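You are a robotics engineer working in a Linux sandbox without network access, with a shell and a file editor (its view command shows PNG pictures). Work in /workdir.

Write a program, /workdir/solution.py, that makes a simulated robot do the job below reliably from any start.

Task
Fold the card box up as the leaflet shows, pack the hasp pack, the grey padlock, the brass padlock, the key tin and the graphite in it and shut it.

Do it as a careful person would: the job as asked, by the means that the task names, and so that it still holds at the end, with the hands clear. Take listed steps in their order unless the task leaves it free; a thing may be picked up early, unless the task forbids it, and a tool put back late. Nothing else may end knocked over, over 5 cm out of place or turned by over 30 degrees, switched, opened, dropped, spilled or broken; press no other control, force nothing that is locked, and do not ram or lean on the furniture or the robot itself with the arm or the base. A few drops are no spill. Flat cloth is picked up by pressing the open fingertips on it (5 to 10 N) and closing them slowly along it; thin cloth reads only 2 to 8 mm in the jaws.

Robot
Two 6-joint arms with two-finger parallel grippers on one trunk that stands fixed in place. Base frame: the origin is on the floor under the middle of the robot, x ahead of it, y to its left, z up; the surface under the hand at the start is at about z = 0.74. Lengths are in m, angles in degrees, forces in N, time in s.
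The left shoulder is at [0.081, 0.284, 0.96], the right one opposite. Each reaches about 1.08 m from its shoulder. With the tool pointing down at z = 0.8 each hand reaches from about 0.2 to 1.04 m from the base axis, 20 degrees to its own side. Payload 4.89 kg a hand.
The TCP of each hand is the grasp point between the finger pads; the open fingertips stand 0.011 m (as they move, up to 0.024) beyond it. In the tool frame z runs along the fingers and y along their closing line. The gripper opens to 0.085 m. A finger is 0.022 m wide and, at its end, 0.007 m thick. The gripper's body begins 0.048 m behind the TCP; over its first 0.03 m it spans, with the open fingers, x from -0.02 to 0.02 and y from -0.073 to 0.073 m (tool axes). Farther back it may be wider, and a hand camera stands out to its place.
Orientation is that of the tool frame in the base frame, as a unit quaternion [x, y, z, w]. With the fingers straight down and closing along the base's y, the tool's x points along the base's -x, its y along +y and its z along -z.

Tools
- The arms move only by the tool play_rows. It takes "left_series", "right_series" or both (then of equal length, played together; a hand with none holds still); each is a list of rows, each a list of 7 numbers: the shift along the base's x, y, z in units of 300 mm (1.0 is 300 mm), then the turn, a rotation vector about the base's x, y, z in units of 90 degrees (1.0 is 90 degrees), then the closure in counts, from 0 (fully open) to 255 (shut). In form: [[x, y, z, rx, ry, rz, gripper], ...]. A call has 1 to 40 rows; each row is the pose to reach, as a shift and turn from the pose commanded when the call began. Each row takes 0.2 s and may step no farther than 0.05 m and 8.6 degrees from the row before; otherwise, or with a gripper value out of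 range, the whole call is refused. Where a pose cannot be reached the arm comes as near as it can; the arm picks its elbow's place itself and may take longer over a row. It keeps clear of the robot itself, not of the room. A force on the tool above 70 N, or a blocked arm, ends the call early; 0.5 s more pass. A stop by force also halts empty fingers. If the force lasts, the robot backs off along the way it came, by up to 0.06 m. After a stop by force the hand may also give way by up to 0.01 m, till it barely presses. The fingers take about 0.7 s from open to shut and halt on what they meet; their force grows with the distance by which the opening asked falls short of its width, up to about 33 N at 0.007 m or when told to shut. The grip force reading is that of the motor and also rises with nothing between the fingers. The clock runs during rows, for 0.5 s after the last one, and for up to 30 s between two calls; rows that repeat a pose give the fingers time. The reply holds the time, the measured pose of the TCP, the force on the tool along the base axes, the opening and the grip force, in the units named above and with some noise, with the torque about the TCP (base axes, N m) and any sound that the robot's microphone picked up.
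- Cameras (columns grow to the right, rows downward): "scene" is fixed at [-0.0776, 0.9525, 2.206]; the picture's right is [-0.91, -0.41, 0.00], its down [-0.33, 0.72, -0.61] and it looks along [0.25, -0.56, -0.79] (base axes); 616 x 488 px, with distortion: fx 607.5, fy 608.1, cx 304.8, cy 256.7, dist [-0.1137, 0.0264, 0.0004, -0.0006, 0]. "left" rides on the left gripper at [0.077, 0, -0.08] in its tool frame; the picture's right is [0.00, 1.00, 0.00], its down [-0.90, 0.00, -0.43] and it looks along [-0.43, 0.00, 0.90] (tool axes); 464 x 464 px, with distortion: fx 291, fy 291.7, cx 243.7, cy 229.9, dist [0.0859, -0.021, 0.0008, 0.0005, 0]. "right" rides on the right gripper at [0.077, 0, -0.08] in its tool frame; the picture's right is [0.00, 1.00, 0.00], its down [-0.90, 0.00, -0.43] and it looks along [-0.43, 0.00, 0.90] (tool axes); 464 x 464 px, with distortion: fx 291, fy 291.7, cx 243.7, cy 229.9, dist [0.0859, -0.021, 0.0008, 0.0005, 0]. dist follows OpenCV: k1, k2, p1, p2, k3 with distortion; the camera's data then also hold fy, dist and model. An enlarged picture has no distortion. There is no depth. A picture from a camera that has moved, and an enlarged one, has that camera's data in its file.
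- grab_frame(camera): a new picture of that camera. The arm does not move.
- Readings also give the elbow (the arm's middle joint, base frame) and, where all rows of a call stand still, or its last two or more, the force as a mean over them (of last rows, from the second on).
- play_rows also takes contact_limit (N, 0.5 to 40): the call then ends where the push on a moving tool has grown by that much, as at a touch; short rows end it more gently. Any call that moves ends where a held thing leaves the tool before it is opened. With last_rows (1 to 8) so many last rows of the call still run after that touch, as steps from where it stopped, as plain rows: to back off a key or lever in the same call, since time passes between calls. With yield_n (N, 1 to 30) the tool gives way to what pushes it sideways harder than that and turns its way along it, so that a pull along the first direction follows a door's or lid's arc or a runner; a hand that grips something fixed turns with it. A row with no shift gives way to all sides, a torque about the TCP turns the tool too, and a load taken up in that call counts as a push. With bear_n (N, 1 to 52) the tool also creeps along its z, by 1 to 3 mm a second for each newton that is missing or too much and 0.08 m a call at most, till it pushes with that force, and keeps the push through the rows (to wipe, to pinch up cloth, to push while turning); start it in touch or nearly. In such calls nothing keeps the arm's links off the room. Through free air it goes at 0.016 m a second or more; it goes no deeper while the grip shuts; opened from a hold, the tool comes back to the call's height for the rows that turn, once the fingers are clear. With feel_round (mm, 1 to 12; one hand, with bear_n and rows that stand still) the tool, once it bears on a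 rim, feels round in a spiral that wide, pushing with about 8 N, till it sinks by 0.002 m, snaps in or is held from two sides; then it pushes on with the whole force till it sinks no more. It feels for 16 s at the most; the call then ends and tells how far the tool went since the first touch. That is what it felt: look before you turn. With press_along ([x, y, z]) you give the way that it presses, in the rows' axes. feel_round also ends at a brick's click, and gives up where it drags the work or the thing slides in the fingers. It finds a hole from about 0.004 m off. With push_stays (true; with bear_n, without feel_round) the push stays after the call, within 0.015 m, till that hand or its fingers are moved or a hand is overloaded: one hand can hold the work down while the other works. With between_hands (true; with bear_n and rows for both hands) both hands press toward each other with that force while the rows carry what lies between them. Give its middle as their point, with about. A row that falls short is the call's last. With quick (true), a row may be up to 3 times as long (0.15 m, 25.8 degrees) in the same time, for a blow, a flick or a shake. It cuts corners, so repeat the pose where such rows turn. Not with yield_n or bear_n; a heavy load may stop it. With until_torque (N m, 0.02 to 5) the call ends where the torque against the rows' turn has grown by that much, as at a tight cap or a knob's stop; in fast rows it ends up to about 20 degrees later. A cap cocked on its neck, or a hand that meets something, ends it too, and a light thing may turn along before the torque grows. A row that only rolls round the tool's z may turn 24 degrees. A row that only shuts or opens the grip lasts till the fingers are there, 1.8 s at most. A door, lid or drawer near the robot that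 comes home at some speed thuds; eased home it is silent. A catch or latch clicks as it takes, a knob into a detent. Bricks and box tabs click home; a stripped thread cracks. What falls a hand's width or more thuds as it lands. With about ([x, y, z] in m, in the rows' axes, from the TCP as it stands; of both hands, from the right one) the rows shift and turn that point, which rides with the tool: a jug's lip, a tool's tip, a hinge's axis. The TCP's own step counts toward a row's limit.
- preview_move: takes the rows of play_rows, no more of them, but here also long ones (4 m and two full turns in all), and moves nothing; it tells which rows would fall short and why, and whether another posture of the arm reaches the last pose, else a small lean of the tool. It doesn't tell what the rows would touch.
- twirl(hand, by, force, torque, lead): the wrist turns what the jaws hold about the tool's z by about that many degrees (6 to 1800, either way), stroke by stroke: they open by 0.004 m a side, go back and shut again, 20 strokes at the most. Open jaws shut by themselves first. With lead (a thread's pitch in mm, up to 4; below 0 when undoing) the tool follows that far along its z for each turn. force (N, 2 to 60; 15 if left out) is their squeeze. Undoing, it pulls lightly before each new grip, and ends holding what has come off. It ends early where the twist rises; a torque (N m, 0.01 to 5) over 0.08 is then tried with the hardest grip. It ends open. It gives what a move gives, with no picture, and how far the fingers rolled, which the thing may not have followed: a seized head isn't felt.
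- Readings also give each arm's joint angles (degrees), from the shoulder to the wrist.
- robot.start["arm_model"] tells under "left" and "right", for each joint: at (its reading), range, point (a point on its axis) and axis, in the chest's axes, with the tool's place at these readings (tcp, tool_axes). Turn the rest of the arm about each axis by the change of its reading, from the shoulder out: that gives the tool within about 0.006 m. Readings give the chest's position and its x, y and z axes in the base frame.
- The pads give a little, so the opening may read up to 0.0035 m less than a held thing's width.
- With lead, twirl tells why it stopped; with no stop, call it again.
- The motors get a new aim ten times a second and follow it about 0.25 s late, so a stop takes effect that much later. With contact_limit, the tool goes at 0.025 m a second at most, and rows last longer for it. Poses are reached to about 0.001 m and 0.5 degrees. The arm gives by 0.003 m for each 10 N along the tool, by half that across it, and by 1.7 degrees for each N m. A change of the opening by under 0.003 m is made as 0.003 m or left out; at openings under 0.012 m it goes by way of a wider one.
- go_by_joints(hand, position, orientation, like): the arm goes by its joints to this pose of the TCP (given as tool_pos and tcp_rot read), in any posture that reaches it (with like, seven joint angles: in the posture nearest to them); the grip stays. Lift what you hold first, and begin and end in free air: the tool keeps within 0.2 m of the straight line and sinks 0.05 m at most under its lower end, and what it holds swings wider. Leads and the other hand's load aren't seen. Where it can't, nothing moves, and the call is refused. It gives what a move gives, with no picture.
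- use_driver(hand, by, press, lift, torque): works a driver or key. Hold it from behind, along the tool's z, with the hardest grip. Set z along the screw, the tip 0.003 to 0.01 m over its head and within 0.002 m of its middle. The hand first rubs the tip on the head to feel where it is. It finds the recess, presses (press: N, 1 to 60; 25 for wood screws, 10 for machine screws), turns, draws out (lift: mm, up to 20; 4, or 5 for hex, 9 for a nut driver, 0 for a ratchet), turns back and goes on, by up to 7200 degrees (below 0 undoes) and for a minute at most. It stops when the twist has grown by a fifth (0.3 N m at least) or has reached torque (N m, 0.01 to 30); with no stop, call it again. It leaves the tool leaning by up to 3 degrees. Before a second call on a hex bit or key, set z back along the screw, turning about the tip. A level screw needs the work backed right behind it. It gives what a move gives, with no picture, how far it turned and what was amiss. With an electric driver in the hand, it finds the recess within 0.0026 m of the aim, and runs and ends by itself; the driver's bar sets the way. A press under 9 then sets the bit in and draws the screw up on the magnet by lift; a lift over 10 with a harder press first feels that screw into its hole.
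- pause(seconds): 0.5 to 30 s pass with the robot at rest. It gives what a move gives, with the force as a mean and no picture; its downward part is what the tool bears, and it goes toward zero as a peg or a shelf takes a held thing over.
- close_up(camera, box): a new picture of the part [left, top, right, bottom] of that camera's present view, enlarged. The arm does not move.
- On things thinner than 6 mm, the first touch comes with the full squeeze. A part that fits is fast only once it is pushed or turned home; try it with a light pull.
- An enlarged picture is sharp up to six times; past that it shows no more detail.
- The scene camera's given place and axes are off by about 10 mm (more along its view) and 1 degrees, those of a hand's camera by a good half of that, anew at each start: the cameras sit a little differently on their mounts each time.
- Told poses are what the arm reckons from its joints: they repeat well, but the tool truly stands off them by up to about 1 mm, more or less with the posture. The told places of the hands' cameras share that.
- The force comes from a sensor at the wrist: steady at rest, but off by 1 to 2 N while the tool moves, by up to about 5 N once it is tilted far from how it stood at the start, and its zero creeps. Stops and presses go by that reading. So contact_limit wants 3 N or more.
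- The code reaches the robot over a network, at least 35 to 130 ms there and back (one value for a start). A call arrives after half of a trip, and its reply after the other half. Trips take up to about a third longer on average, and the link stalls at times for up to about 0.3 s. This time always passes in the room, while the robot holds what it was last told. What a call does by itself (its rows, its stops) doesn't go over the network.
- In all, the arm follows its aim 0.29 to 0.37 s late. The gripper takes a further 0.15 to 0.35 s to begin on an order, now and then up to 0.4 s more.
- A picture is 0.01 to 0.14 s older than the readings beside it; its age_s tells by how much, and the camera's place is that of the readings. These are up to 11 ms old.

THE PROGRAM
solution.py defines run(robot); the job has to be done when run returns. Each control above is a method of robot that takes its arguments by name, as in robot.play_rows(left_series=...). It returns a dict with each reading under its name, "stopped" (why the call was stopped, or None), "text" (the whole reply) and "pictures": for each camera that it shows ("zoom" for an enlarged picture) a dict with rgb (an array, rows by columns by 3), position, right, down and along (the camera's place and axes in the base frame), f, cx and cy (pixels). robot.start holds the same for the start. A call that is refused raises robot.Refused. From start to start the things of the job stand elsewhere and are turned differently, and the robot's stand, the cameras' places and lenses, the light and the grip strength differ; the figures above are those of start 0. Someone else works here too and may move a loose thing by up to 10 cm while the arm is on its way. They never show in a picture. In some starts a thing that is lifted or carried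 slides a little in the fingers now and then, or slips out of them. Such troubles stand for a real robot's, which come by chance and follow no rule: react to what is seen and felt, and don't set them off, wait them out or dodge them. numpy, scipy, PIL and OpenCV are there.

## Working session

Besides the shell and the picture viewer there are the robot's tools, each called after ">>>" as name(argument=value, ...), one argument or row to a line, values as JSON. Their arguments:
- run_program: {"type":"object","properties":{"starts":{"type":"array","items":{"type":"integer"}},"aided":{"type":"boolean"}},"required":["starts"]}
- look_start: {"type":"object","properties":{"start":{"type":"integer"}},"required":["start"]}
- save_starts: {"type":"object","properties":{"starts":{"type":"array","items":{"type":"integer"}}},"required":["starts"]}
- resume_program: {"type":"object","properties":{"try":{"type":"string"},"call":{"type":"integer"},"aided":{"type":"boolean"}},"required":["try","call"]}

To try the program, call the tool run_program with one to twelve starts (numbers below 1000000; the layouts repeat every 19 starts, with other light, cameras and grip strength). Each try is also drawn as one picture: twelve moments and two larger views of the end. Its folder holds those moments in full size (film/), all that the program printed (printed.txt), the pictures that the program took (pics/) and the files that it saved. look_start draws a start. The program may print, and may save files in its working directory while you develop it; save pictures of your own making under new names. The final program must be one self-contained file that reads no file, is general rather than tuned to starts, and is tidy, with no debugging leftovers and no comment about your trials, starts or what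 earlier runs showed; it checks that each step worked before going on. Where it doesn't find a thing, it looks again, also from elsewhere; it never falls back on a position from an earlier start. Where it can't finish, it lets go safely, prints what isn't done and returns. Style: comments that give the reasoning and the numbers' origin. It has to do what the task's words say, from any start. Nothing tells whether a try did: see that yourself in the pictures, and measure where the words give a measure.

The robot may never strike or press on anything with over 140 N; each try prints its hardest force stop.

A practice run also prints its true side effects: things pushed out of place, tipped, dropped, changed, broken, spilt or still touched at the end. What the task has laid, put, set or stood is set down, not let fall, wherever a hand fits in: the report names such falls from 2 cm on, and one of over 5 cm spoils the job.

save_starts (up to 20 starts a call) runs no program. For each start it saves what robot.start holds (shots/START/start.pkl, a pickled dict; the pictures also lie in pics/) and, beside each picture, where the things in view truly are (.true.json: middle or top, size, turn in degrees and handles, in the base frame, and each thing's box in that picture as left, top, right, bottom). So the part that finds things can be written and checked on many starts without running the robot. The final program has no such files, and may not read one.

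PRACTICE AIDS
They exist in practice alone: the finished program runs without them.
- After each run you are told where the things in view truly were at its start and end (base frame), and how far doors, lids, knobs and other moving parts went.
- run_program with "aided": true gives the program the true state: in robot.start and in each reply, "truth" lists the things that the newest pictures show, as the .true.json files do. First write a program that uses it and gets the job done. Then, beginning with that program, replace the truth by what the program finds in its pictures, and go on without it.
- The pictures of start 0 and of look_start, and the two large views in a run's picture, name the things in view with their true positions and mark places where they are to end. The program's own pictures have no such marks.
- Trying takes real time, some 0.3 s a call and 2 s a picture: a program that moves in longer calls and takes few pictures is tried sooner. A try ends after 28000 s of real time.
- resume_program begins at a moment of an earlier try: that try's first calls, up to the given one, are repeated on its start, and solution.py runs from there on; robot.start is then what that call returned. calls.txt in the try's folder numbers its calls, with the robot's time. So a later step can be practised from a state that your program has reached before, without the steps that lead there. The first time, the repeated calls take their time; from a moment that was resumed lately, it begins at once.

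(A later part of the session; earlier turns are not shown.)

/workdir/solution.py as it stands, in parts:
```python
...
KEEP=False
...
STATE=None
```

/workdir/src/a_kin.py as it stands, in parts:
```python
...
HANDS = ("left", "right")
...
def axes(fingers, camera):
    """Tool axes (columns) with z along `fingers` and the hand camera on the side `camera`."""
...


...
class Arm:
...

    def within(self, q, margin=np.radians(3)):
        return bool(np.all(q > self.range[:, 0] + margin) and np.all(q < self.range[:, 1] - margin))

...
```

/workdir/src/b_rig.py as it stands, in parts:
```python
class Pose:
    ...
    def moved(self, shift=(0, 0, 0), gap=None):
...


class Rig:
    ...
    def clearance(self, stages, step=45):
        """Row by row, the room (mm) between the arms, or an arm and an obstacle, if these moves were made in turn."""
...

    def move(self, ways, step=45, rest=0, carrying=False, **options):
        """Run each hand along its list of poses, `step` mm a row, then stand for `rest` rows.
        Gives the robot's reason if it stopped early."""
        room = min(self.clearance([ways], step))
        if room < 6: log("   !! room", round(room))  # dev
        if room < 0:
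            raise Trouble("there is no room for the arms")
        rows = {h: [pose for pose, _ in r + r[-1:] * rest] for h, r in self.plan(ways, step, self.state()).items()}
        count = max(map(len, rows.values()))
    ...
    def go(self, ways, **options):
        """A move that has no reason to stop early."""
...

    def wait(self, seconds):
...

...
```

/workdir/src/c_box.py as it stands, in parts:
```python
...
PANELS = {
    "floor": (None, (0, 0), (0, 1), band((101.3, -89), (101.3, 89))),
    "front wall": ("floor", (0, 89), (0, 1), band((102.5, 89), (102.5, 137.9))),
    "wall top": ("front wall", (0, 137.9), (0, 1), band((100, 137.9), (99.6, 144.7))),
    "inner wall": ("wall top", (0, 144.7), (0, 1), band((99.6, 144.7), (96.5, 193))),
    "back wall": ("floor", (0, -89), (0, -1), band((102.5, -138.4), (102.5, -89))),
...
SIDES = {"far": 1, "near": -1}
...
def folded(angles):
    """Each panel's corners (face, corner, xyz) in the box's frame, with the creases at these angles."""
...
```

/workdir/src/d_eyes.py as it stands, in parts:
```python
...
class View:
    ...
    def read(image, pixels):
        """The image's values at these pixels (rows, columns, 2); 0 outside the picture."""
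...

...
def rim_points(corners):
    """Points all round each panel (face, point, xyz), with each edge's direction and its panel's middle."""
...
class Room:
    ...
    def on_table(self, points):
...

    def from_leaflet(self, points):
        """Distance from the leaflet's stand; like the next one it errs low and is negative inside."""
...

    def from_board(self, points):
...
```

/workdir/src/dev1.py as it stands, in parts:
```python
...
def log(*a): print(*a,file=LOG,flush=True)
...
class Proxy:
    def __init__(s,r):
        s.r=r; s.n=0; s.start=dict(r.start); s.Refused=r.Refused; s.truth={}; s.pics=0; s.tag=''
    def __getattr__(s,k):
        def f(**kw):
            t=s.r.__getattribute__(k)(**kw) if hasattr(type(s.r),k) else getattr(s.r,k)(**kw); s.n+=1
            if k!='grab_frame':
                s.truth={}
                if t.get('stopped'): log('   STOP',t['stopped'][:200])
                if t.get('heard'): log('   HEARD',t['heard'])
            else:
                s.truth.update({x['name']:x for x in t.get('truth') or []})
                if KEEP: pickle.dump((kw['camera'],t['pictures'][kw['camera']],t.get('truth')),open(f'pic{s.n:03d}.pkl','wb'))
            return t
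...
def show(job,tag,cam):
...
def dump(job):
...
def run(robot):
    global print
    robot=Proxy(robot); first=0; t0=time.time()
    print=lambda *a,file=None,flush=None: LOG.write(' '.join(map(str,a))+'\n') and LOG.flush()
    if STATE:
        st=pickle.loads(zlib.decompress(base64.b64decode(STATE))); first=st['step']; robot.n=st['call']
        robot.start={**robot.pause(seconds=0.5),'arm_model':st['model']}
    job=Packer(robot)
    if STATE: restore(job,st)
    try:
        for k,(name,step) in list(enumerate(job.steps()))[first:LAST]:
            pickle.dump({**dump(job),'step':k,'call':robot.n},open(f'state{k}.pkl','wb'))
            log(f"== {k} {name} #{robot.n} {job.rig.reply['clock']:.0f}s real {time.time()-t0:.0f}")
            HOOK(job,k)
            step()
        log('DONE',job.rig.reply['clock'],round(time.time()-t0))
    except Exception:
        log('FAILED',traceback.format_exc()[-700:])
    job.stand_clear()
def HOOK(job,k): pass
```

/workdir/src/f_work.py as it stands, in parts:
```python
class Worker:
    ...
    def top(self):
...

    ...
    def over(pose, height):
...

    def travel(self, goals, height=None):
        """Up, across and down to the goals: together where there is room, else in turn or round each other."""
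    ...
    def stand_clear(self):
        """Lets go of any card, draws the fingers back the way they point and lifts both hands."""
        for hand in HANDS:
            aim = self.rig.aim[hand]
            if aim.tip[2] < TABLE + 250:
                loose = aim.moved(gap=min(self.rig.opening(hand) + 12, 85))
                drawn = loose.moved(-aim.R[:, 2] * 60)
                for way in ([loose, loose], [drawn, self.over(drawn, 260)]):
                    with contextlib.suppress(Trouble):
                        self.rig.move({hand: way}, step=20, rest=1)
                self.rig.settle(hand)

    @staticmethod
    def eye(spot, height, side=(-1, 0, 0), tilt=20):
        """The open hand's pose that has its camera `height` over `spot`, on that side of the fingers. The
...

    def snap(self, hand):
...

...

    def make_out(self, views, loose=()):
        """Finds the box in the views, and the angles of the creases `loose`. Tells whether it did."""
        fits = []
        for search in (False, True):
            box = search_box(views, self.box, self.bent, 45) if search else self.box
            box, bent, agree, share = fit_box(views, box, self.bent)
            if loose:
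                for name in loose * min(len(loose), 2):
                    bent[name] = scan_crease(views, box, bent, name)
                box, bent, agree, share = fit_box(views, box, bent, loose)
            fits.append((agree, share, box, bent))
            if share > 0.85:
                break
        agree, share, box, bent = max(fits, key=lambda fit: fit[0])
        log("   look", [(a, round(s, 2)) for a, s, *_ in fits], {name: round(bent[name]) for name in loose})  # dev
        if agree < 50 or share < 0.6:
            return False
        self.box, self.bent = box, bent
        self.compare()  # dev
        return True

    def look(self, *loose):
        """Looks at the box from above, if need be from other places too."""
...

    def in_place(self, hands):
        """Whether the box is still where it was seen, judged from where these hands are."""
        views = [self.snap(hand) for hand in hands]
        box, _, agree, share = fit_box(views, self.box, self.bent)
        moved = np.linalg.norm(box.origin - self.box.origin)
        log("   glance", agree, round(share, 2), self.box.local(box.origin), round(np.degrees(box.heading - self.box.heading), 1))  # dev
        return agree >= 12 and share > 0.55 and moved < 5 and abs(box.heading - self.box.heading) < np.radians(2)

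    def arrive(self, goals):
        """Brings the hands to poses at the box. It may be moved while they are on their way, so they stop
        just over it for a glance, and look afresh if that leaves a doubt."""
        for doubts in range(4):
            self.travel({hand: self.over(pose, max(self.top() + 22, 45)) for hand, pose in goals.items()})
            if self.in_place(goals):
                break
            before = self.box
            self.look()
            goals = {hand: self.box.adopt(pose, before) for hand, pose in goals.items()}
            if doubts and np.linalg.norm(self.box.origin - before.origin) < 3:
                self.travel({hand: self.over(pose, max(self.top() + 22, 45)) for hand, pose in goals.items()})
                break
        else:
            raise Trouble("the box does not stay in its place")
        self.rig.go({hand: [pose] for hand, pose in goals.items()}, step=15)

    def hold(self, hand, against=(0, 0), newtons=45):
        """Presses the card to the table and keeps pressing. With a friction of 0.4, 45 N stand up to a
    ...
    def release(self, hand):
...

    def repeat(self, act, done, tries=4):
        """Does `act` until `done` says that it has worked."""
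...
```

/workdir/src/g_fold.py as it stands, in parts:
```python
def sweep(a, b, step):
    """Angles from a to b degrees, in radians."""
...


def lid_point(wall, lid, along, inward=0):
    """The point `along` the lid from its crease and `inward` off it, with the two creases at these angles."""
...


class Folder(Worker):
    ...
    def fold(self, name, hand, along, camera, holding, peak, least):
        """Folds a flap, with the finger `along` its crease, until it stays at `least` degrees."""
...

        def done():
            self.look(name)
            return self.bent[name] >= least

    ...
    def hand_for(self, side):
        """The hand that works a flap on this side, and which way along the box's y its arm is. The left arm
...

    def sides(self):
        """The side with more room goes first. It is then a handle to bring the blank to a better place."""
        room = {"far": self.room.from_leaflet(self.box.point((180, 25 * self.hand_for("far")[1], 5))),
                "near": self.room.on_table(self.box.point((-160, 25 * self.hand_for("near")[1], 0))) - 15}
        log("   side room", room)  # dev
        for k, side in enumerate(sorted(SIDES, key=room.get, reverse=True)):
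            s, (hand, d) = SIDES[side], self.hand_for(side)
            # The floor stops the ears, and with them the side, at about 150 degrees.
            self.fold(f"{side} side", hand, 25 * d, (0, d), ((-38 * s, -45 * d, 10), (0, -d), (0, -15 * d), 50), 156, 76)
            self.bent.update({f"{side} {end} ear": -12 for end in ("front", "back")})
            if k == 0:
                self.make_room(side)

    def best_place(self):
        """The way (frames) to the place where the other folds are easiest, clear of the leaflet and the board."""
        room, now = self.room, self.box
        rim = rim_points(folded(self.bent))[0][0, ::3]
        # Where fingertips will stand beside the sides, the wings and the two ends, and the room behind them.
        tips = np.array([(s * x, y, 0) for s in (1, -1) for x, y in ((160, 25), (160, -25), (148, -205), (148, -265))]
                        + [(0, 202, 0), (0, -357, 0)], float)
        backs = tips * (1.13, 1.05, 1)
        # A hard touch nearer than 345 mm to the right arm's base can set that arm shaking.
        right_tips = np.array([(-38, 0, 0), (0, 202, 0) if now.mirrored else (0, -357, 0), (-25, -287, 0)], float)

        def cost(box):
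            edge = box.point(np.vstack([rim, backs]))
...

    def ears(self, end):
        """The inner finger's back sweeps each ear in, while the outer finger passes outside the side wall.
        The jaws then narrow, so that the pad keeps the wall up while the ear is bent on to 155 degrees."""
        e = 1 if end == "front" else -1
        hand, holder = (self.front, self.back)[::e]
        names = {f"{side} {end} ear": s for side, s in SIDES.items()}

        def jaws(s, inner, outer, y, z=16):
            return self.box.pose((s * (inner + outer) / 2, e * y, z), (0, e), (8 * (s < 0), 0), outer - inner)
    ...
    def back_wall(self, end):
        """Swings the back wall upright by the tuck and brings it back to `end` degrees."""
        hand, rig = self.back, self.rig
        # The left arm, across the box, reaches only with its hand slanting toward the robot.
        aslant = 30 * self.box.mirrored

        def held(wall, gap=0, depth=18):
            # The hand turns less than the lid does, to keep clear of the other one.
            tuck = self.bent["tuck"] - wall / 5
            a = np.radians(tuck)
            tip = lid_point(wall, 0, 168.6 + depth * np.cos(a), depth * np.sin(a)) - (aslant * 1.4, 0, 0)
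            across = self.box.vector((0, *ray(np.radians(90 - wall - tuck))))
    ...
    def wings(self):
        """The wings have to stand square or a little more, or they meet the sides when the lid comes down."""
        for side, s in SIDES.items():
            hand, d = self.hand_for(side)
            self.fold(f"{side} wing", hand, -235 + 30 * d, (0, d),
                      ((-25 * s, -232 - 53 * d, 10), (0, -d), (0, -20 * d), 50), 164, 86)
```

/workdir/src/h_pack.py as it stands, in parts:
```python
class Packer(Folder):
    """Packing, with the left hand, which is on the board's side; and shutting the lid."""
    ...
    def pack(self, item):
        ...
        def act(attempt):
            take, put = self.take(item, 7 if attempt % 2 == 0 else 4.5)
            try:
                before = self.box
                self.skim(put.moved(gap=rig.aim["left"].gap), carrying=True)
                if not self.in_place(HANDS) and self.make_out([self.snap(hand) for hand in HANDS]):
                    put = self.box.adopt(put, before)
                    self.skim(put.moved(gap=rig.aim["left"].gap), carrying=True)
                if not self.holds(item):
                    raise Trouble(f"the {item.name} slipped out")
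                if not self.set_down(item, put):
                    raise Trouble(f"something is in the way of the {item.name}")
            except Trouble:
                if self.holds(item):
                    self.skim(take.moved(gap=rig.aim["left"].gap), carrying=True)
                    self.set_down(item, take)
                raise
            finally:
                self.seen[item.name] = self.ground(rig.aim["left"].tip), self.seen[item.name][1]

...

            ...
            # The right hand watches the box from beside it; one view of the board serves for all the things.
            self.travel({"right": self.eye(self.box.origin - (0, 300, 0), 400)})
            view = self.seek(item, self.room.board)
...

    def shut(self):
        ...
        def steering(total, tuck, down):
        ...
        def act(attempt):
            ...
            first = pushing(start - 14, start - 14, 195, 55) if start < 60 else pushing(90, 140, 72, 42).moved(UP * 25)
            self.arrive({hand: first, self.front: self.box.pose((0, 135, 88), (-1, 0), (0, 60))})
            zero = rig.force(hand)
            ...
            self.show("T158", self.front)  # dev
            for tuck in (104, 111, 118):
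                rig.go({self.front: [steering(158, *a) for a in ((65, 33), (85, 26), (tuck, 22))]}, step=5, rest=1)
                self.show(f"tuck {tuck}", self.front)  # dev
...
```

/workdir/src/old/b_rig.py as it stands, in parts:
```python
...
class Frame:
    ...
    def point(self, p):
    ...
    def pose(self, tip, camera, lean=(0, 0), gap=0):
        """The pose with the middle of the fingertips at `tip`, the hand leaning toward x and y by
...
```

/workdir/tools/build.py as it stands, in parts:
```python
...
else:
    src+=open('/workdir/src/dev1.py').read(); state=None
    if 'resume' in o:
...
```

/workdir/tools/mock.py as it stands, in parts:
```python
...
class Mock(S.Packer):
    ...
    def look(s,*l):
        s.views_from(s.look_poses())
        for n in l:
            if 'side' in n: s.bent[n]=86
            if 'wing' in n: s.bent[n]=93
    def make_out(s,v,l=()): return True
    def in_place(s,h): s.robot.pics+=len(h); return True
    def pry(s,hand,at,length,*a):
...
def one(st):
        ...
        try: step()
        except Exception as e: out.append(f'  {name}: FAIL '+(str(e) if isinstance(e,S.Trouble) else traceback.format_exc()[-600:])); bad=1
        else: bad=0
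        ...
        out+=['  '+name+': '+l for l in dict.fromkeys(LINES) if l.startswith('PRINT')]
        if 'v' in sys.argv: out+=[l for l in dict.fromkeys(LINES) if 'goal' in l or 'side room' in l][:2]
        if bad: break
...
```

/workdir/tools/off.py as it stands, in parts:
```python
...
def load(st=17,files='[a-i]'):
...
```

```bash
cd /workdir && python3 - <<'E'
p='/workdir/src/f_work.py'; s=open(p).read()
s=s.replace('''    def make_out(self''','''    def aside(self, hand):
        """A pose out of the other hand's way, from which the camera still sees the box."""
        return self.eye(self.box.origin + (0, 300 if hand == "left" else -300, 0), 400)

    def make_out(self''')
s=s.replace('''        for doubts in range(4):
            self.travel({hand: self.over(pose, max(self.top() + 22, 45)) for hand, pose in goals.items()})
            if self.in_place(goals):
                break
''','''        def hover():
            self.travel({hand: self.over(goals[hand], max(self.top() + 22, 45)) if hand in goals else self.aside(hand)
                         for hand in HANDS})

        for doubts in range(4):
            hover()
            if self.in_place():
                break
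''')
s=s.replace('''                self.travel({hand: self.over(pose, max(self.top() + 22, 45)) for hand, pose in goals.items()})
                break''','''                hover()
                break''')
s=s.replace('''    def in_place(self, hands):
        """Whether the box is still where it was seen, judged from where these hands are."""
        views = [self.snap(hand) for hand in hands]''','''    def in_place(self):
        """Whether the box is still where it was seen, judged from where the hands are."""
        views = [self.snap(hand) for hand in HANDS]''')
open(p,'w').write(s)

p='/workdir/src/h_pack.py'; s=open(p).read()
s=s.replace('self.in_place(HANDS)','self.in_place()').replace('self.eye(self.box.origin - (0, 300, 0), 400)','self.aside("right")')
s=s.replace('self.box.pose((0, 135, 88), (-1, 0), (0, 60))','self.box.pose((0, 140, 105), (-1, 0), (0, 60))')
s=s.replace('''            for tuck in (104, 111, 118):
                rig.go({self.front: [steering(158, *a) for a in ((65, 33), (85, 26), (tuck, 22))]}, step=5, rest=1)''','''            rig.go({self.front: [steering(158, *a) for a in ((30, 50), (48, 36), (65, 33))]}, step=8)
            for tuck in (104, 111, 118):
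                rig.go({self.front: [steering(158, 85, 26), steering(158, tuck, 22)]}, step=5, rest=1)''')
open(p,'w').write(s)

p='/workdir/src/a_kin.py'; s=open(p).read()
s=s.replace('''    def within(self, q, margin=np.radians(3)):
''','''    def within(self, q):
        """Whether all joints are off their stops, and the elbow well short of straight."""
        margin = np.radians([3, 3, 10, 3, 3, 3])
''').replace("np.all(q < self.range[:, 1] - margin)","np.all(q < self.range[:, 1] - margin.min())")
open(p,'w').write(s)

p='/workdir/src/g_fold.py'; s=open(p).read()
s=s.replace('25 * d, (0, d), ((-38 * s, -45 * d, 10), (0, -d), (0, -15 * d), 50)','35 * d, (0, d), ((-38 * s, -50 * d, 10), (0, -d), (0, -18 * d), 50)').replace('25 * self.hand_for','35 * self.hand_for')
a=s.index('    def best_place'); b=s.index('    def ears')
s=s[:a]+'''    def best_place(self, flaps):
        """The way (frames) to the place that suits these flaps best, clear of the leaflet and the board."""
        room, now, right = self.room, self.box, self.rig.arms["right"].base
        rim = rim_points(folded(self.bent))[0][0, ::3]
        # Where fingertips will stand beside the flaps; their backs need up to 20 mm more.
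        spots = {"inner wall": (0, 202), "tuck": (0, -357)}
        for side, s in SIDES.items():
            d = self.hand_for(side)[1]
            spots.update({f"{side} side": (160 * s, 35 * d), f"{side} wing": (148 * s, -235 + 30 * d)})
        tips = {name: np.array([*spots[name], 0.0]) for name in flaps}
        backs = [tip + 20 * np.array([*PANELS[name][2], 0]) for name, tip in tips.items()]

        def cost(box):
            edge = box.point(np.vstack([rim, *backs]))
            lack = [8 - room.from_leaflet(edge).min(), 25 - room.from_leaflet(box.point(rim)).min(),
                    25 - room.from_board(edge).min(), 15 - room.on_table(box.point(list(tips.values()))).min()]
            # A hard touch nearer than 345 mm to its base can set an arm shaking.
            lack += [345 - np.linalg.norm(box.point(tips[name])[:2] - right) for name in ("inner wall", "tuck") if name in tips]
            # Beyond this line the left wrist would meet the right shoulder (by the arms' model).
            if flaps == ["far wing", "near wing"]:
                lack.append(265 - (box.point(tips["near wing"])[:2] - right) @ (0.86, 0.5))
            # Squarely before the robot, and a little to the right, both arms reach every part.
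            off = np.abs(box.point((0, -77, 0))[:2] - (500, -235)) @ (0.3, 0.15)
            return 10 * np.maximum(lack, 0).sum() + off + 90 * abs(box.axes[1, 0])

        def free(box):
            edge = box.point(rim)
            return min(room.from_leaflet(edge).min(), room.from_board(edge).min())

        if cost(now) < 25:
            return [now]
        square = np.degrees(np.angle(np.exp(1j * (np.pi / (-2 if now.mirrored else 2) - now.heading))))
        moves = [np.array([x - now.origin[0], y - now.origin[1], square + degrees])
                 for x in range(400, 561, 10) for y in range(-360, -39, 20) for degrees in range(-20, 21, 4)]
        for move in sorted(moves + [np.zeros(3)], key=lambda move: cost(now.moved(*move)) + 15 * move.any()):
            way = [now.moved(*move * share) for share in np.linspace(0, 1, 7 if move.any() else 1)]
            if min(map(free, way)) >= min(free(now) - 1, 8):
                log("   goal", way[-1].origin, round(np.degrees(way[-1].heading)), "move", move, "cost", round(cost(now)), round(cost(way[-1])))  # dev
                return way

    def make_room(self, side, flaps):
        """Slides the box by its standing side to where these flaps can be folded, unless it is there."""
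        hand, d = self.hand_for(side)

        def pinch(box, z, gap):
            return box.pose((SIDES[side] * 102.5, 0, z), (0, d), gap=gap)

        def act(attempt):
            self.arrive({hand: pinch(self.box, 25, 34)})
            way = self.best_place(flaps)
            self.rig.go({hand: [pinch(way[0], 25, 0)]}, rest=1)
            self.rig.go({hand: [pinch(box, 25.5, 0) for box in way]}, step=15, rest=1)
            self.box = way[-1]
            self.rig.go({hand: [pinch(self.box, 25, 34)]}, rest=2)

        def done():
            self.look()
            return np.linalg.norm(self.best_place(flaps)[-1].origin - self.box.origin) < 25

        if len(self.best_place(flaps)) > 1:
            self.repeat(act, done)

'''+s[b:]
s=s.replace('''        for k, side in enumerate(sorted(SIDES, key=room.get, reverse=True)):
''','''        order = sorted(SIDES, key=room.get, reverse=True)
        for side in order:
''').replace('''            if k == 0:
                self.make_room(side)''','''            if side == order[0]:
                self.make_room(side, [f"{order[1]} side", "inner wall", "tuck", "far wing", "near wing"])''')
s=s.replace('''        for side, s in SIDES.items():
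            hand, d = self.hand_for(side)
            self.fold(f"{side} wing"''','''        self.make_room("far", ["far wing", "near wing"])
        for side, s in SIDES.items():
            hand, d = self.hand_for(side)
            self.fold(f"{side} wing"''')
a=s.index('        # The left arm, across the box'); b=s.index('        def done():\n            self.look("back wall"')
s=s[:a]+'''
        def held(wall, lag=0.25, gap=0, depth=18):
            """The pinch on the tuck. The hand turns by the share `lag` less than the wall does."""
            tuck = self.bent["tuck"] - wall * lag
            a = np.radians(tuck)
            tip = lid_point(wall, 0, 168.6 + depth * np.cos(a), depth * np.sin(a)) - (20, 0, 0)
            return self.box.pose(tip, (-1, 0), (0, wall + tuck - 90), gap)

        def swing(a, b, lag):
            return {hand: [held(wall, lag) for wall in np.degrees(sweep(a, b, 10))]}

        def act(attempt):
            start = self.bent.get("back wall", 0)
            self.arrive({hand: held(start, 0, 36, 50), self.front: self.box.pose((0, -10, 16), (0, -1), (0, 35), 60)})
            self.hold(self.front, newtons=15)
            # The lid's crease takes some of the bend, so the wall is upright at 98 degrees. An arm that
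            # has to reach across the box gets less far, and only with its hand steeper.
            peak, lag = next((option for option in ((98, 0.25), (95, 0.35), (88, 0.45), (80, 0.45))
                              if rig.can([swing(start, *option)])), (70, 0.45))
            rig.go({hand: [held(start, 0, 36)]}, step=15)
            rig.go({hand: [held(start, 0)]}, rest=1)
            rig.go(swing(start, peak, lag), step=20, rest=1, carrying=True)
            self.show(f"raised {peak}", hand)  # dev
            raised.append(attempt)
            if end:
                rig.wait(6 + 10 * attempt)
            rig.go(swing(peak, end + 20, lag), step=20)
            rig.go({hand: [held(end, 0)]}, step=20, rest=0 if end else 15)
            rig.go({hand: [held(end, 0, 40)]}, rest=2)
            rig.go({hand: [held(end, 0, 40, 80)]})
            self.bent["back wall"] = end
            self.release(self.front)

'''+s[b:]
open(p,'w').write(s)

p='/workdir/src/b_rig.py'; s=open(p).read()
s=s.replace('''    def move(self''','''    def can(self, stages):
        with contextlib.suppress(Trouble):
            return min(self.clearance(stages)) > 5
        return False

    def move(self''')
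open(p,'w').write(s)
p='/workdir/src/h_pack.py'; s=open(p).read()
s=s.replace('''            with contextlib.suppress(Trouble):
                stages = [{"left": [self.over(take, 75), take, self.over(take, 75), self.over(put, 75), put]}]
                if min(self.rig.clearance(stages)) > 5:
                    return take, put
''','''            if self.rig.can([{"left": [self.over(take, 75), take, self.over(take, 75), self.over(put, 75), put]}]):
                return take, put
''')
open(p,'w').write(s)
p='/workdir/tools/mock.py'; s=open(p).read()
s=s.replace('def in_place(s,h): s.robot.pics+=len(h)','def in_place(s): s.robot.pics+=2').replace("if 'goal' in l or 'side room' in l][:2]","if 'goal' in l or 'raised 8' in l or 'raised 7' in l][:2]")
s=s.replace("for n in l:\n","for n in l if s.acted else ():\n").replace("    def make_out","    acted=True\n    def stand_clear(s): raise RuntimeError('retry')\n    def make_out")
s=s.replace("traceback.format_exc()[-600:]","'' if isinstance(e,RuntimeError) else traceback.format_exc()[-600:]")
open(p,'w').write(s)
E
export OMP_NUM_THREADS=1 OPENBLAS_NUM_THREADS=1; time python3 tools/mock.py v
```

```text
1 clock 597 calls 246 pics 83 cpu 6 minR {'left': 589, 'right': 448} 
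   goal [ 490. -200.  740.] 90 move [33.2 26.6  3.5] cost 123 9 
  fold the wings in: room 5 
   goal [ 500. -140.  740.] 90 move [10. 60.  0.] cost 158 3
0 clock 602 calls 244 pics 83 cpu 7 minR {'left': 511, 'right': 370} 
  fold the sides up: room 4 
   goal [ 420. -160.  740.] 90 move [-18.4  34.9  11. ] cost 433 26 
   goal [ 420. -160.  740.] 90 move [0. 0. 0.] cost 26 26 
   goal [ 470. -100.  740.] 78 move [ 50.  60. -12.] cost 577 41 
   goal [ 470. -100.  740.] 78 move [0. 0. 0.] cost 41 41
2 clock 592 calls 239 pics 79 cpu 6 minR {'left': 582, 'right': 452} 
   goal [ 500. -180.  740.] 90 move [ 53.2 -69.5 -29.3] cost 538 3
3 clock 586 calls 237 pics 79 cpu 6 minR {'left': 569, 'right': 448} 
   goal [ 500. -160.  740.] 90 move [ 57.1  10.2 -23.5] cost 635 0
5 clock 360 calls 145 pics 46 cpu 4 minR {'left': 640, 'right': 515} 
   goal [ 560. -200.  740.] 90 move [-0.  76.4 30.1] cost 833 74 
   goal [ 560. -200.  740.] 90 move [0. 0. 0.] cost 74 74 
  fold the wings in: FAIL  
  fold the wings in: PRINT the left arm cannot reach [ 470. -405.  781.] @act>crease>go>move>clearance>plan>line
4 clock 602 calls 247 pics 83 cpu 7 minR {'left': 589, 'right': 448} 
   goal [ 490. -200.  740.] 90 move [29.6 65.2 -9.8] cost 118 9 
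   goal [ 500. -160.  740.] 90 move [10. 40.  0.] cost 161 0
6 clock 594 calls 244 pics 83 cpu 6 minR {'left': 639, 'right': 450} 
   goal [ 500. -260.  740.] 90 move [34.5  4.8 38.8] cost 2173 15 
   goal [ 500. -160.  740.] 90 move [  0. 100.   0.] cost 378 0
7 clock 590 calls 240 pics 79 cpu 6 minR {'left': 569, 'right': 448} 
   goal [ 500. -160.  740.] 90 move [45.8 41.3  4.7] cost 178 0
8 clock 360 calls 146 pics 46 cpu 4 minR {'left': 624, 'right': 480} 
   goal [ 520. -220.  740.] 90 move [ 27.1 -56.3   1.1] cost 688 15 
  fold the wings in: FAIL  
  fold the wings in: PRINT the left arm cannot reach [ 426. -425.  784.] @act>crease>go>move>clearance>plan>line
9 clock 605 calls 247 pics 83 cpu 7 minR {'left': 571, 'right': 448} 
   goal [ 490. -200.  740.] 90 move [-13.4 -47.4  17.5] cost 824 9 
   goal [ 500. -160.  740.] 90 move [10. 40.  0.] cost 160 0
10 clock 600 calls 246 pics 83 cpu 7 minR {'left': 575, 'right': 402} 
   goal [ 450. -220.  740.] 90 move [ 18.4 -18.4   5.8] cost 213 24 
   goal [ 500. -140.  740.] 78 move [ 50.  80. -12.] cost 619 26 
   goal [ 500. -140.  740.] 78 move [0. 0. 0.] cost 26 26
11 clock 607 calls 246 pics 83 cpu 7 minR {'left': 560, 'right': 402} 
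   goal [ 470. -180.  740.] 90 move [30.1 50.9 29.7] cost 1168 12 
   goal [ 500. -160.  740.] 90 move [30. 20.  0.] cost 233 0
12 clock 601 calls 246 pics 83 cpu 7 minR {'left': 596, 'right': 454} 
   goal [ 500. -200.  740.] 90 move [91.8 10.2 21.5] cost 1153 6 
   goal [ 490. -160.  740.] 90 move [-10.  40.   0.] cost 70 3
13 clock 588 calls 239 pics 79 cpu 6 minR {'left': 582, 'right': 452} 
   goal [ 500. -180.  740.] 90 move [ 34.2 -41.3 -25.2] cost 152 3
14 clock 596 calls 240 pics 79 cpu 6 minR {'left': 526, 'right': 385} 
   goal [ 440. -320.  740.] -90 move [  15.5 -109.1    7.4] cost 362 19 
   [284s #116] raised 88 FL [0. 0. 0.] FR [ 0.  0. 45.]  
  fold the wings in: room 5 
   [398s #158] raised 88 FL [0. 0. 0.] FR [ 0.  0. 45.] 
15 clock 585 calls 239 pics 79 cpu 5 minR {'left': 610, 'right': 477} 
   goal [ 520. -200.  740.] 90 move [ 40.  -25.9 -12.8] cost 411 12
16 clock 597 calls 246 pics 83 cpu 6 minR {'left': 561, 'right': 409} 
   goal [ 450. -200.  740.] 90 move [61.4 31.7  4.9] cost 415 21 
   goal [ 510. -160.  740.] 78 move [ 60.  40. -12.] cost 515 21
17 clock 600 calls 246 pics 83 cpu 6 minR {'left': 596, 'right': 457} 
   goal [ 500. -200.  740.] 90 move [ 65.5 -31.7  14.3] cost 1130 6 
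   goal [ 500. -160.  740.] 90 move [ 0. 40.  0.] cost 72 0
18 clock 591 calls 243 pics 83 cpu 6 minR {'left': 638, 'right': 474} 
   goal [ 520. -240.  740.] 90 move [  0.1 -11.7  24.8] cost 670 18 
   goal [ 510. -160.  740.] 90 move [-10.  80.   0.] cost 111 3
real	0m58.931s
user	1m53.571s
sys	0m0.145s
```

```bash
cd /workdir && python3 - <<'E'
p='/workdir/src/g_fold.py'; s=open(p).read()
s=s.replace('''        room, now, right = self.room, self.box, self.rig.arms["right"].base
''','''        room, now = self.room, self.box
        left, right = (self.rig.arms[hand].base for hand in HANDS)
''')
s=s.replace('''            # Beyond this line the left wrist would meet the right shoulder (by the arms' model).
            if flaps == ["far wing", "near wing"]:
                lack.append(265 - (box.point(tips["near wing"])[:2] - right) @ (0.86, 0.5))
''','''            # By the arms' model the left one reaches 860 mm well, and beyond a line its wrist meets the right shoulder.
            if flaps == ["far wing", "near wing"]:
                wing = box.point(tips["near wing"])[:2]
                lack += [np.linalg.norm(wing - left) - 860, 262 - (wing - right) @ (0.86, 0.5)]
''')
open(p,'w').write(s)
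E
export OMP_NUM_THREADS=1 OPENBLAS_NUM_THREADS=1; time python3 tools/mock.py 5 8 15 18 2 0 | cut -c1-200; python3 tools/build.py show keep
```

```text
8 clock 592 calls 244 pics 83 cpu 6 minR {'left': 624, 'right': 474}
5 clock 602 calls 246 pics 83 cpu 7 minR {'left': 640, 'right': 515}
15 clock 600 calls 246 pics 83 cpu 6 minR {'left': 610, 'right': 474}
18 clock 591 calls 243 pics 83 cpu 6 minR {'left': 638, 'right': 474}
2 clock 592 calls 239 pics 79 cpu 6 minR {'left': 582, 'right': 452}
0 clock 602 calls 244 pics 83 cpu 7 minR {'left': 511, 'right': 370} 
  fold the sides up: room 4
1559 lines
real	0m20.521s
user	0m38.487s
sys	0m0.080s
```

```bash
cd /workdir && cat runs/039_start17/pics/386_left.json; python3 - <<'E'
import pickle
D=pickle.load(open('/workdir/runs/042_start17/data.pkl','rb')); print({k:v for k,v in D[0][2].items() if k!='rgb'})
p='/workdir/src/dev1.py'; s=open(p).read()
s=s.replace("""if KEEP: pickle.dump((kw['camera'],t['pictures'][kw['camera']],t.get('truth')),open(f'pic{s.n:03d}.pkl','wb'))""","""s.kept[s.n]=(kw['camera'],{k:v for k,v in t['pictures'][kw['camera']].items() if k!='rgb'},t.get('truth'),s.job.box and dict(s.job.box.__dict__),dict(s.job.bent))""")
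s=s.replace("s.tag=''","s.kept={}").replace("    job=Packer(robot)\n    if STATE","    job=robot.job=Packer(robot)\n    if STATE")
s=s.replace("    job.stand_clear()\ndef HOOK","    pickle.dump(robot.kept,open('kept.pkl','wb'))\n    job.stand_clear()\ndef HOOK")
s=s.replace("t=s.r.__getattribute__(k)(**kw) if hasattr(type(s.r),k) else getattr(s.r,k)(**kw)","t=getattr(s.r,k)(**kw)")
open(p,'w').write(s)
E
python3 tools/build.py show
```

```text
{"position": [0.5623, -0.1258, 0.9194], "right": [1.0, 0.003, 0.0023], "down": [0.0018, -0.9019, 0.4319], "along": [0.0033, -0.4318, -0.9019], "f": 291.0, "cx": 243.7, "cy": 229.9, "fy": 291.7, "dist": [0.0859, -0.021, 0.0008, 0.0005, 0], "model": "radial", "age_s": 0.029}{'position': array([0.5197, 0.1691, 1.2105]), 'right': array([-0.0011,  1.    ,  0.0011]), 'down': array([0.9981, 0.001 , 0.0606]), 'along': array([ 0.0606,  0.0011, -0.9981]), 'f': 291.0, 'cx': 243.7, 'cy': 229.9, 'fy': 291.7, 'dist': array([ 0.0859, -0.021 ,  0.0008,  0.0005,  0.    ]), 'model': 'radial', 'age_s': 0.049}
1560 lines
```

>>> run_program(
  starts=[17,0,14,6],
  aided=true,
)

```text
start 17: the program ran to its end; ended at 570 s after 318 calls; force stops 1, the hardest at 79 N; side effects: none; picture: runs/043_start17/film.png
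truly, at the start (base frame, m): card box middle [0.435, -0.168, 0.741], turned 166.0 degrees; hasp pack middle [0.537, 0.242, 0.76], turned -45.0 degrees; card box inside top [0.434, -0.17, 0.743], turned 166.0 degrees; grey padlock middle [0.533, 0.126, 0.76], turned -45.0 degrees; brass padlock middle [0.469, 0.186, 0.759], turned -45.0 degrees; key tin middle [0.634, 0.193, 0.76], turned -45.0 degrees; graphite middle [0.592, 0.286, 0.76], turned -45.0 degrees; box leaflet middle [0.832, -0.185, 0.873], turned -89.0 degrees; card box left front ear middle [0.585, -0.088, 0.741], turned to -0.0 degrees (shut 90.0, open 0.0); card box left side middle [0.557, -0.199, 0.741], turned to 0.0 degrees (shut 90.0, open 0.0); card box left back ear middle [0.529, -0.309, 0.741], turned to 0.0 degrees (shut 90.0, open 0.0); shed set board middle [0.556, 0.207, 0.745], turned -45.0 degrees; card box front wall middle [0.463, -0.058, 0.741], turned to -0.0 degrees (shut 90.0, open 0.0); card box wall top middle [0.469, -0.031, 0.741], turned to -0.0 degrees (shut 90.0, open 0.0); card box inner wall middle [0.476, -0.004, 0.741], turned to -0.0 degrees (shut 90.0, open 0.0); card box back wall middle [0.407, -0.279, 0.741], turned to -0.0 degrees (shut 90.0, open 0.0)
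truly, at the end (base frame, m): card box middle [0.547, -0.297, 0.742], turned 177.0 degrees; hasp pack middle [0.537, 0.242, 0.76], turned -45.0 degrees; card box inside top [0.547, -0.299, 0.743], turned 177.0 degrees; grey padlock middle [0.533, 0.126, 0.76], turned -45.0 degrees; brass padlock middle [0.469, 0.186, 0.759], turned -45.0 degrees; key tin middle [0.634, 0.193, 0.76], turned -45.0 degrees; graphite middle [0.592, 0.286, 0.76], turned -45.0 degrees; card box wall top middle [0.554, -0.183, 0.785], turned to 74.3 degrees (shut 90.0, open 0.0); card box inner wall middle [0.553, -0.198, 0.767], turned to 106.4 degrees (shut 90.0, open 0.0); card box right front ear middle [0.458, -0.209, 0.779], turned to 95.5 degrees (shut 90.0, open 0.0); card box front wall middle [0.553, -0.194, 0.762], turned to 56.0 degrees (shut 90.0, open 0.0); card box left front ear middle [0.633, -0.224, 0.773], turned to 105.8 degrees (shut 90.0, open 0.0); card box left lid wing middle [0.649, -0.529, 0.742], turned to 0.0 degrees (shut 90.0, open 0.0); card box lid middle [0.533, -0.519, 0.742], turned to 0.0 degrees (shut 90.0, open 0.0); card box left back ear middle [0.654, -0.416, 0.763], turned to -11.9 degrees (shut 90.0, open 0.0); card box lid flap middle [0.527, -0.623, 0.742], turned to 0.0 degrees (shut 90.0, open 0.0)
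truly, parts that move: card box left front ear turns from 90 (shut) to 0 (open) degrees: -0 at the start, -26.7 to 154.4 on the way, 105.8 at the end; card box left side turns from 90 (shut) to 0 (open) degrees: 0 at the start, 0 to 145.7 on the way, 73 at the end; card box left back ear turns from 90 (shut) to 0 (open) degrees: 0 at the start, -26.7 to 0 on the way, -11.9 at the end; card box front wall turns from 90 (shut) to 0 (open) degrees: -0 at the start, -16.4 to 101.7 on the way, 56 at the end; card box wall top turns from 90 (shut) to 0 (open) degrees: -0 at the start, -0 to 97.2 on the way, 74.3 at the end; card box inner wall turns from 90 (shut) to 0 (open) degrees: -0 at the start, -0 to 116.8 on the way, 106.4 at the end; card box back wall turns from 90 (shut) to 0 (open) degrees: -0 at the start, -0.2 to 3.6 on the way, 0 at the end; card box left lid wing turns from 90 (shut) to 0 (open) degrees: 0 at the start, 0 to 0 on the way, 0 at the end

start 0: the program ran to its end; ended at 532 s after 285 calls; force stops 2, the hardest at 75 N; side effects: none; picture: runs/043_start0/film.png
truly, at the start (base frame, m): card box middle [0.438, -0.195, 0.741], turned 169.0 degrees; hasp pack middle [0.356, 0.266, 0.76], turned 28.0 degrees; card box inside top [0.438, -0.197, 0.743], turned 169.0 degrees; grey padlock middle [0.465, 0.227, 0.76], turned 28.0 degrees; brass padlock middle [0.388, 0.184, 0.759], turned 28.0 degrees; key tin middle [0.431, 0.344, 0.76], turned 28.0 degrees; graphite middle [0.33, 0.331, 0.76], turned 28.0 degrees; box leaflet middle [0.705, -0.211, 0.873], turned -95.0 degrees; card box left front ear middle [0.584, -0.106, 0.741], turned to -0.0 degrees (shut 90.0, open 0.0); card box front wall middle [0.46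, -0.083, 0.741], turned to -0.0 degrees (shut 90.0, open 0.0); card box wall top middle [0.466, -0.056, 0.741], turned to -0.0 degrees (shut 90.0, open 0.0); card box left side middle [0.562, -0.219, 0.741], turned to 0.0 degrees (shut 90.0, open 0.0); card box inner wall middle [0.471, -0.029, 0.741], turned to -0.0 degrees (shut 90.0, open 0.0); shed set board middle [0.395, 0.273, 0.745], turned 28.0 degrees; card box left back ear middle [0.54, -0.33, 0.741], turned to 0.0 degrees (shut 90.0, open 0.0); card box back wall middle [0.417, -0.306, 0.741], turned to -0.0 degrees (shut 90.0, open 0.0)
truly, at the end (base frame, m): card box middle [0.449, -0.232, 0.742], turned 170.0 degrees; hasp pack middle [0.356, 0.266, 0.76], turned 28.0 degrees; card box inside top [0.449, -0.234, 0.743], turned 170.0 degrees; grey padlock middle [0.465, 0.227, 0.76], turned 28.0 degrees; brass padlock middle [0.388, 0.184, 0.759], turned 28.0 degrees; key tin middle [0.431, 0.344, 0.76], turned 28.0 degrees; graphite middle [0.33, 0.331, 0.76], turned 28.0 degrees; card box inner wall middle [0.466, -0.13, 0.807], turned to 34.6 degrees (shut 90.0, open 0.0); card box left front ear middle [0.54, -0.157, 0.771], turned to 83.4 degrees (shut 90.0, open 0.0); card box left side middle [0.553, -0.249, 0.766], turned to 79.4 degrees (shut 90.0, open 0.0); card box front wall middle [0.466, -0.13, 0.761], turned to 53.9 degrees (shut 90.0, open 0.0); box leaflet middle [0.705, -0.211, 0.873], turned -95.0 degrees; card box right front ear middle [0.379, -0.13, 0.776], turned to 83.5 degrees (shut 90.0, open 0.0); card box left lid wing middle [0.526, -0.473, 0.742], turned to 0.0 degrees (shut 90.0, open 0.0); card box lid middle [0.412, -0.451, 0.742], turned to -0.0 degrees (shut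 90.0, open 0.0); card box left back ear middle [0.541, -0.361, 0.764], turned to -12.5 degrees (shut 90.0, open 0.0)
truly, parts that move: card box left front ear turns from 90 (shut) to 0 (open) degrees: -0 at the start, -27.4 to 154.2 on the way, 83.4 at the end; card box front wall turns from 90 (shut) to 0 (open) degrees: -0 at the start, -8.2 to 95.5 on the way, 53.9 at the end; card box wall top turns from 90 (shut) to 0 (open) degrees: -0 at the start, -0 to 68.8 on the way, 38.3 at the end; card box left side turns from 90 (shut) to 0 (open) degrees: 0 at the start, 0 to 145.9 on the way, 79.4 at the end; card box inner wall turns from 90 (shut) to 0 (open) degrees: -0 at the start, -0 to 71.8 on the way, 34.6 at the end; card box left back ear turns from 90 (shut) to 0 (open) degrees: 0 at the start, -27.3 to 0.2 on the way, -12.5 at the end; card box back wall turns from 90 (shut) to 0 (open) degrees: -0 at the start, -0 to 1.8 on the way, 0 at the end; card box left lid wing turns from 90 (shut) to 0 (open) degrees: 0 at the start, 0 to 0 on the way, 0 at the end

start 14: the program ran to its end; ended at 469 s after 278 calls; force stops 1, the hardest at 70 N; side effects: none; picture: runs/043_start14/film.png
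truly, at the start (base frame, m): card box middle [0.425, -0.21, 0.741], turned -7.0 degrees; hasp pack middle [0.577, 0.237, 0.76], turned 83.0 degrees; card box inside top [0.425, -0.208, 0.743], turned -7.0 degrees; grey padlock middle [0.671, 0.304, 0.76], turned 83.0 degrees; brass padlock middle [0.662, 0.216, 0.759], turned 83.0 degrees; key tin middle [0.556, 0.343, 0.76], turned 83.0 degrees; graphite middle [0.508, 0.253, 0.76], turned 83.0 degrees; box leaflet middle [0.721, -0.2, 0.873], turned -87.0 degrees; card box right back ear middle [0.565, -0.114, 0.741], turned to 0.0 degrees (shut 90.0, open 0.0); card box right side middle [0.55, -0.226, 0.741], turned to 0.0 degrees (shut 90.0, open 0.0); card box right lid wing middle [0.569, -0.001, 0.741], turned to 0.0 degrees (shut 90.0, open 0.0); card box right front ear middle [0.535, -0.34, 0.741], turned to -0.0 degrees (shut 90.0, open 0.0); card box back wall middle [0.44, -0.097, 0.741], turned to -0.0 degrees (shut 90.0, open 0.0); shed set board middle [0.593, 0.273, 0.745], turned 83.0 degrees; card box lid middle [0.454, 0.011, 0.741], turned to 0.0 degrees (shut 90.0, open 0.0); card box front wall middle [0.411, -0.323, 0.741], turned to -0.0 degrees (shut 90.0, open 0.0)
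truly, at the end (base frame, m): card box middle [0.475, -0.215, 0.742], turned -2.0 degrees; hasp pack middle [0.577, 0.237, 0.76], turned 83.0 degrees; card box inside top [0.475, -0.213, 0.743], turned -2.0 degrees; grey padlock middle [0.671, 0.304, 0.76], turned 83.0 degrees; brass padlock middle [0.662, 0.216, 0.759], turned 83.0 degrees; key tin middle [0.556, 0.343, 0.76], turned 83.0 degrees; graphite middle [0.508, 0.253, 0.76], turned 83.0 degrees; box leaflet middle [0.722, -0.2, 0.873], turned -87.0 degrees; card box right front ear middle [0.554, -0.296, 0.773], turned to 102.1 degrees (shut 90.0, open 0.0); card box wall top middle [0.472, -0.33, 0.785], turned to 62.0 degrees (shut 90.0, open 0.0); card box right side middle [0.583, -0.218, 0.765], turned to 72.8 degrees (shut 90.0, open 0.0); card box inner wall middle [0.472, -0.314, 0.768], turned to 117.5 degrees (shut 90.0, open 0.0); card box front wall middle [0.472, -0.318, 0.762], turned to 56.0 degrees (shut 90.0, open 0.0); shed set board middle [0.593, 0.273, 0.745], turned 83.0 degrees; card box right back ear middle [0.592, -0.105, 0.763], turned to -12.3 degrees (shut 90.0, open 0.0); card box lid flap middle [0.483, 0.111, 0.742], turned to 0.0 degrees (shut 90.0, open 0.0)
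truly, parts that move: card box right back ear turns from 90 (shut) to 0 (open) degrees: 0 at the start, -27.5 to 0 on the way, -12.3 at the end; card box right side turns from 90 (shut) to 0 (open) degrees: 0 at the start, 0 to 146 on the way, 72.8 at the end; card box right lid wing turns from 90 (shut) to 0 (open) degrees: 0 at the start, 0 to 0.1 on the way, 0.1 at the end; card box right front ear turns from 90 (shut) to 0 (open) degrees: -0 at the start, -27.5 to 153.3 on the way, 102.1 at the end; card box back wall turns from 90 (shut) to 0 (open) degrees: -0 at the start, -0.2 to 3.1 on the way, -0.2 at the end; card box lid turns from 90 (shut) to 0 (open) degrees: 0 at the start, 0 to 0.1 on the way, 0.1 at the end; card box front wall turns from 90 (shut) to 0 (open) degrees: -0 at the start, -14 to 102.9 on the way, 56 at the end; card box lid flap turns from 90 (shut) to 0 (open) degrees: 0 at the start, 0 to 0 on the way, 0 at the end

start 6: the program ran to its end; ended at 602 s after 320 calls; force stops 1, the hardest at 76 N; side effects: none; picture: runs/043_start6/film.png
truly, at the start (base frame, m): card box middle [0.466, -0.265, 0.741], turned 141.0 degrees; hasp pack middle [0.434, 0.123, 0.76], turned 29.0 degrees; card box inside top [0.464, -0.266, 0.743], turned 141.0 degrees; grey padlock middle [0.544, 0.086, 0.76], turned 29.0 degrees; brass padlock middle [0.468, 0.041, 0.759], turned 29.0 degrees; key tin middle [0.508, 0.202, 0.76], turned 29.0 degrees; graphite middle [0.407, 0.188, 0.76], turned 29.0 degrees; shed set board middle [0.473, 0.131, 0.745], turned 29.0 degrees; card box left side middle [0.564, -0.344, 0.741], turned to 0.0 degrees (shut 90.0, open 0.0); card box left front ear middle [0.636, -0.254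, 0.741], turned to -0.0 degrees (shut 90.0, open 0.0); card box left back ear middle [0.493, -0.432, 0.741], turned to 0.0 degrees (shut 90.0, open 0.0); box leaflet middle [0.801, -0.149, 0.873], turned -94.0 degrees; card box front wall middle [0.537, -0.176, 0.741], turned to -0.0 degrees (shut 90.0, open 0.0); card box wall top middle [0.554, -0.154, 0.741], turned to -0.0 degrees (shut 90.0, open 0.0); card box inner wall middle [0.572, -0.133, 0.741], turned to -0.0 degrees (shut 90.0, open 0.0); card box back wall middle [0.394, -0.353, 0.741], turned to -0.0 degrees (shut 90.0, open 0.0)
truly, at the end (base frame, m): card box middle [0.527, -0.388, 0.742], turned 170.0 degrees; hasp pack middle [0.434, 0.123, 0.76], turned 29.0 degrees; card box inside top [0.526, -0.39, 0.743], turned 170.0 degrees; grey padlock middle [0.544, 0.086, 0.76], turned 29.0 degrees; brass padlock middle [0.468, 0.041, 0.759], turned 29.0 degrees; graphite middle [0.407, 0.188, 0.76], turned 29.0 degrees; card box inner wall middle [0.544, -0.292, 0.812], turned to 2.9 degrees (shut 90.0, open 0.0); card box left back ear middle [0.613, -0.518, 0.766], turned to -10.0 degrees (shut 90.0, open 0.0); card box left lid wing middle [0.602, -0.63, 0.742], turned to 0.0 degrees (shut 90.0, open 0.0); card box wall top middle [0.546, -0.279, 0.788], turned to 55.3 degrees (shut 90.0, open 0.0); card box lid middle [0.488, -0.607, 0.741], turned to 0.0 degrees (shut 90.0, open 0.0); card box right front ear middle [0.453, -0.291, 0.778], turned to 95.1 degrees (shut 90.0, open 0.0); card box lid flap middle [0.47, -0.71, 0.741], turned to 0.0 degrees (shut 90.0, open 0.0); card box back wall middle [0.507, -0.5, 0.741], turned to -0.0 degrees (shut 90.0, open 0.0); card box front wall middle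 [0.544, -0.289, 0.763], turned to 61.7 degrees (shut 90.0, open 0.0); card box right lid wing middle [0.373, -0.59, 0.742], turned to 0.0 degrees (shut 90.0, open 0.0)
truly, parts that move: card box left side turns from 90 (shut) to 0 (open) degrees: 0 at the start, 0 to 146 on the way, 86.9 at the end; card box left front ear turns from 90 (shut) to 0 (open) degrees: -0 at the start, -27.4 to 154.3 on the way, 90.4 at the end; card box left back ear turns from 90 (shut) to 0 (open) degrees: 0 at the start, -27.4 to 0 on the way, -10 at the end; card box front wall turns from 90 (shut) to 0 (open) degrees: -0 at the start, -16.8 to 106.2 on the way, 61.7 at the end; card box wall top turns from 90 (shut) to 0 (open) degrees: -0 at the start, -0.1 to 94.3 on the way, 55.3 at the end; card box inner wall turns from 90 (shut) to 0 (open) degrees: -0 at the start, -30.3 to 64.3 on the way, 2.9 at the end; card box back wall turns from 90 (shut) to 0 (open) degrees: -0 at the start, -0.2 to 3.7 on the way, -0 at the end; card box lid turns from 90 (shut) to 0 (open) degrees: -0 at the start, -0.4 to 0.1 on the way, 0 at the end
```

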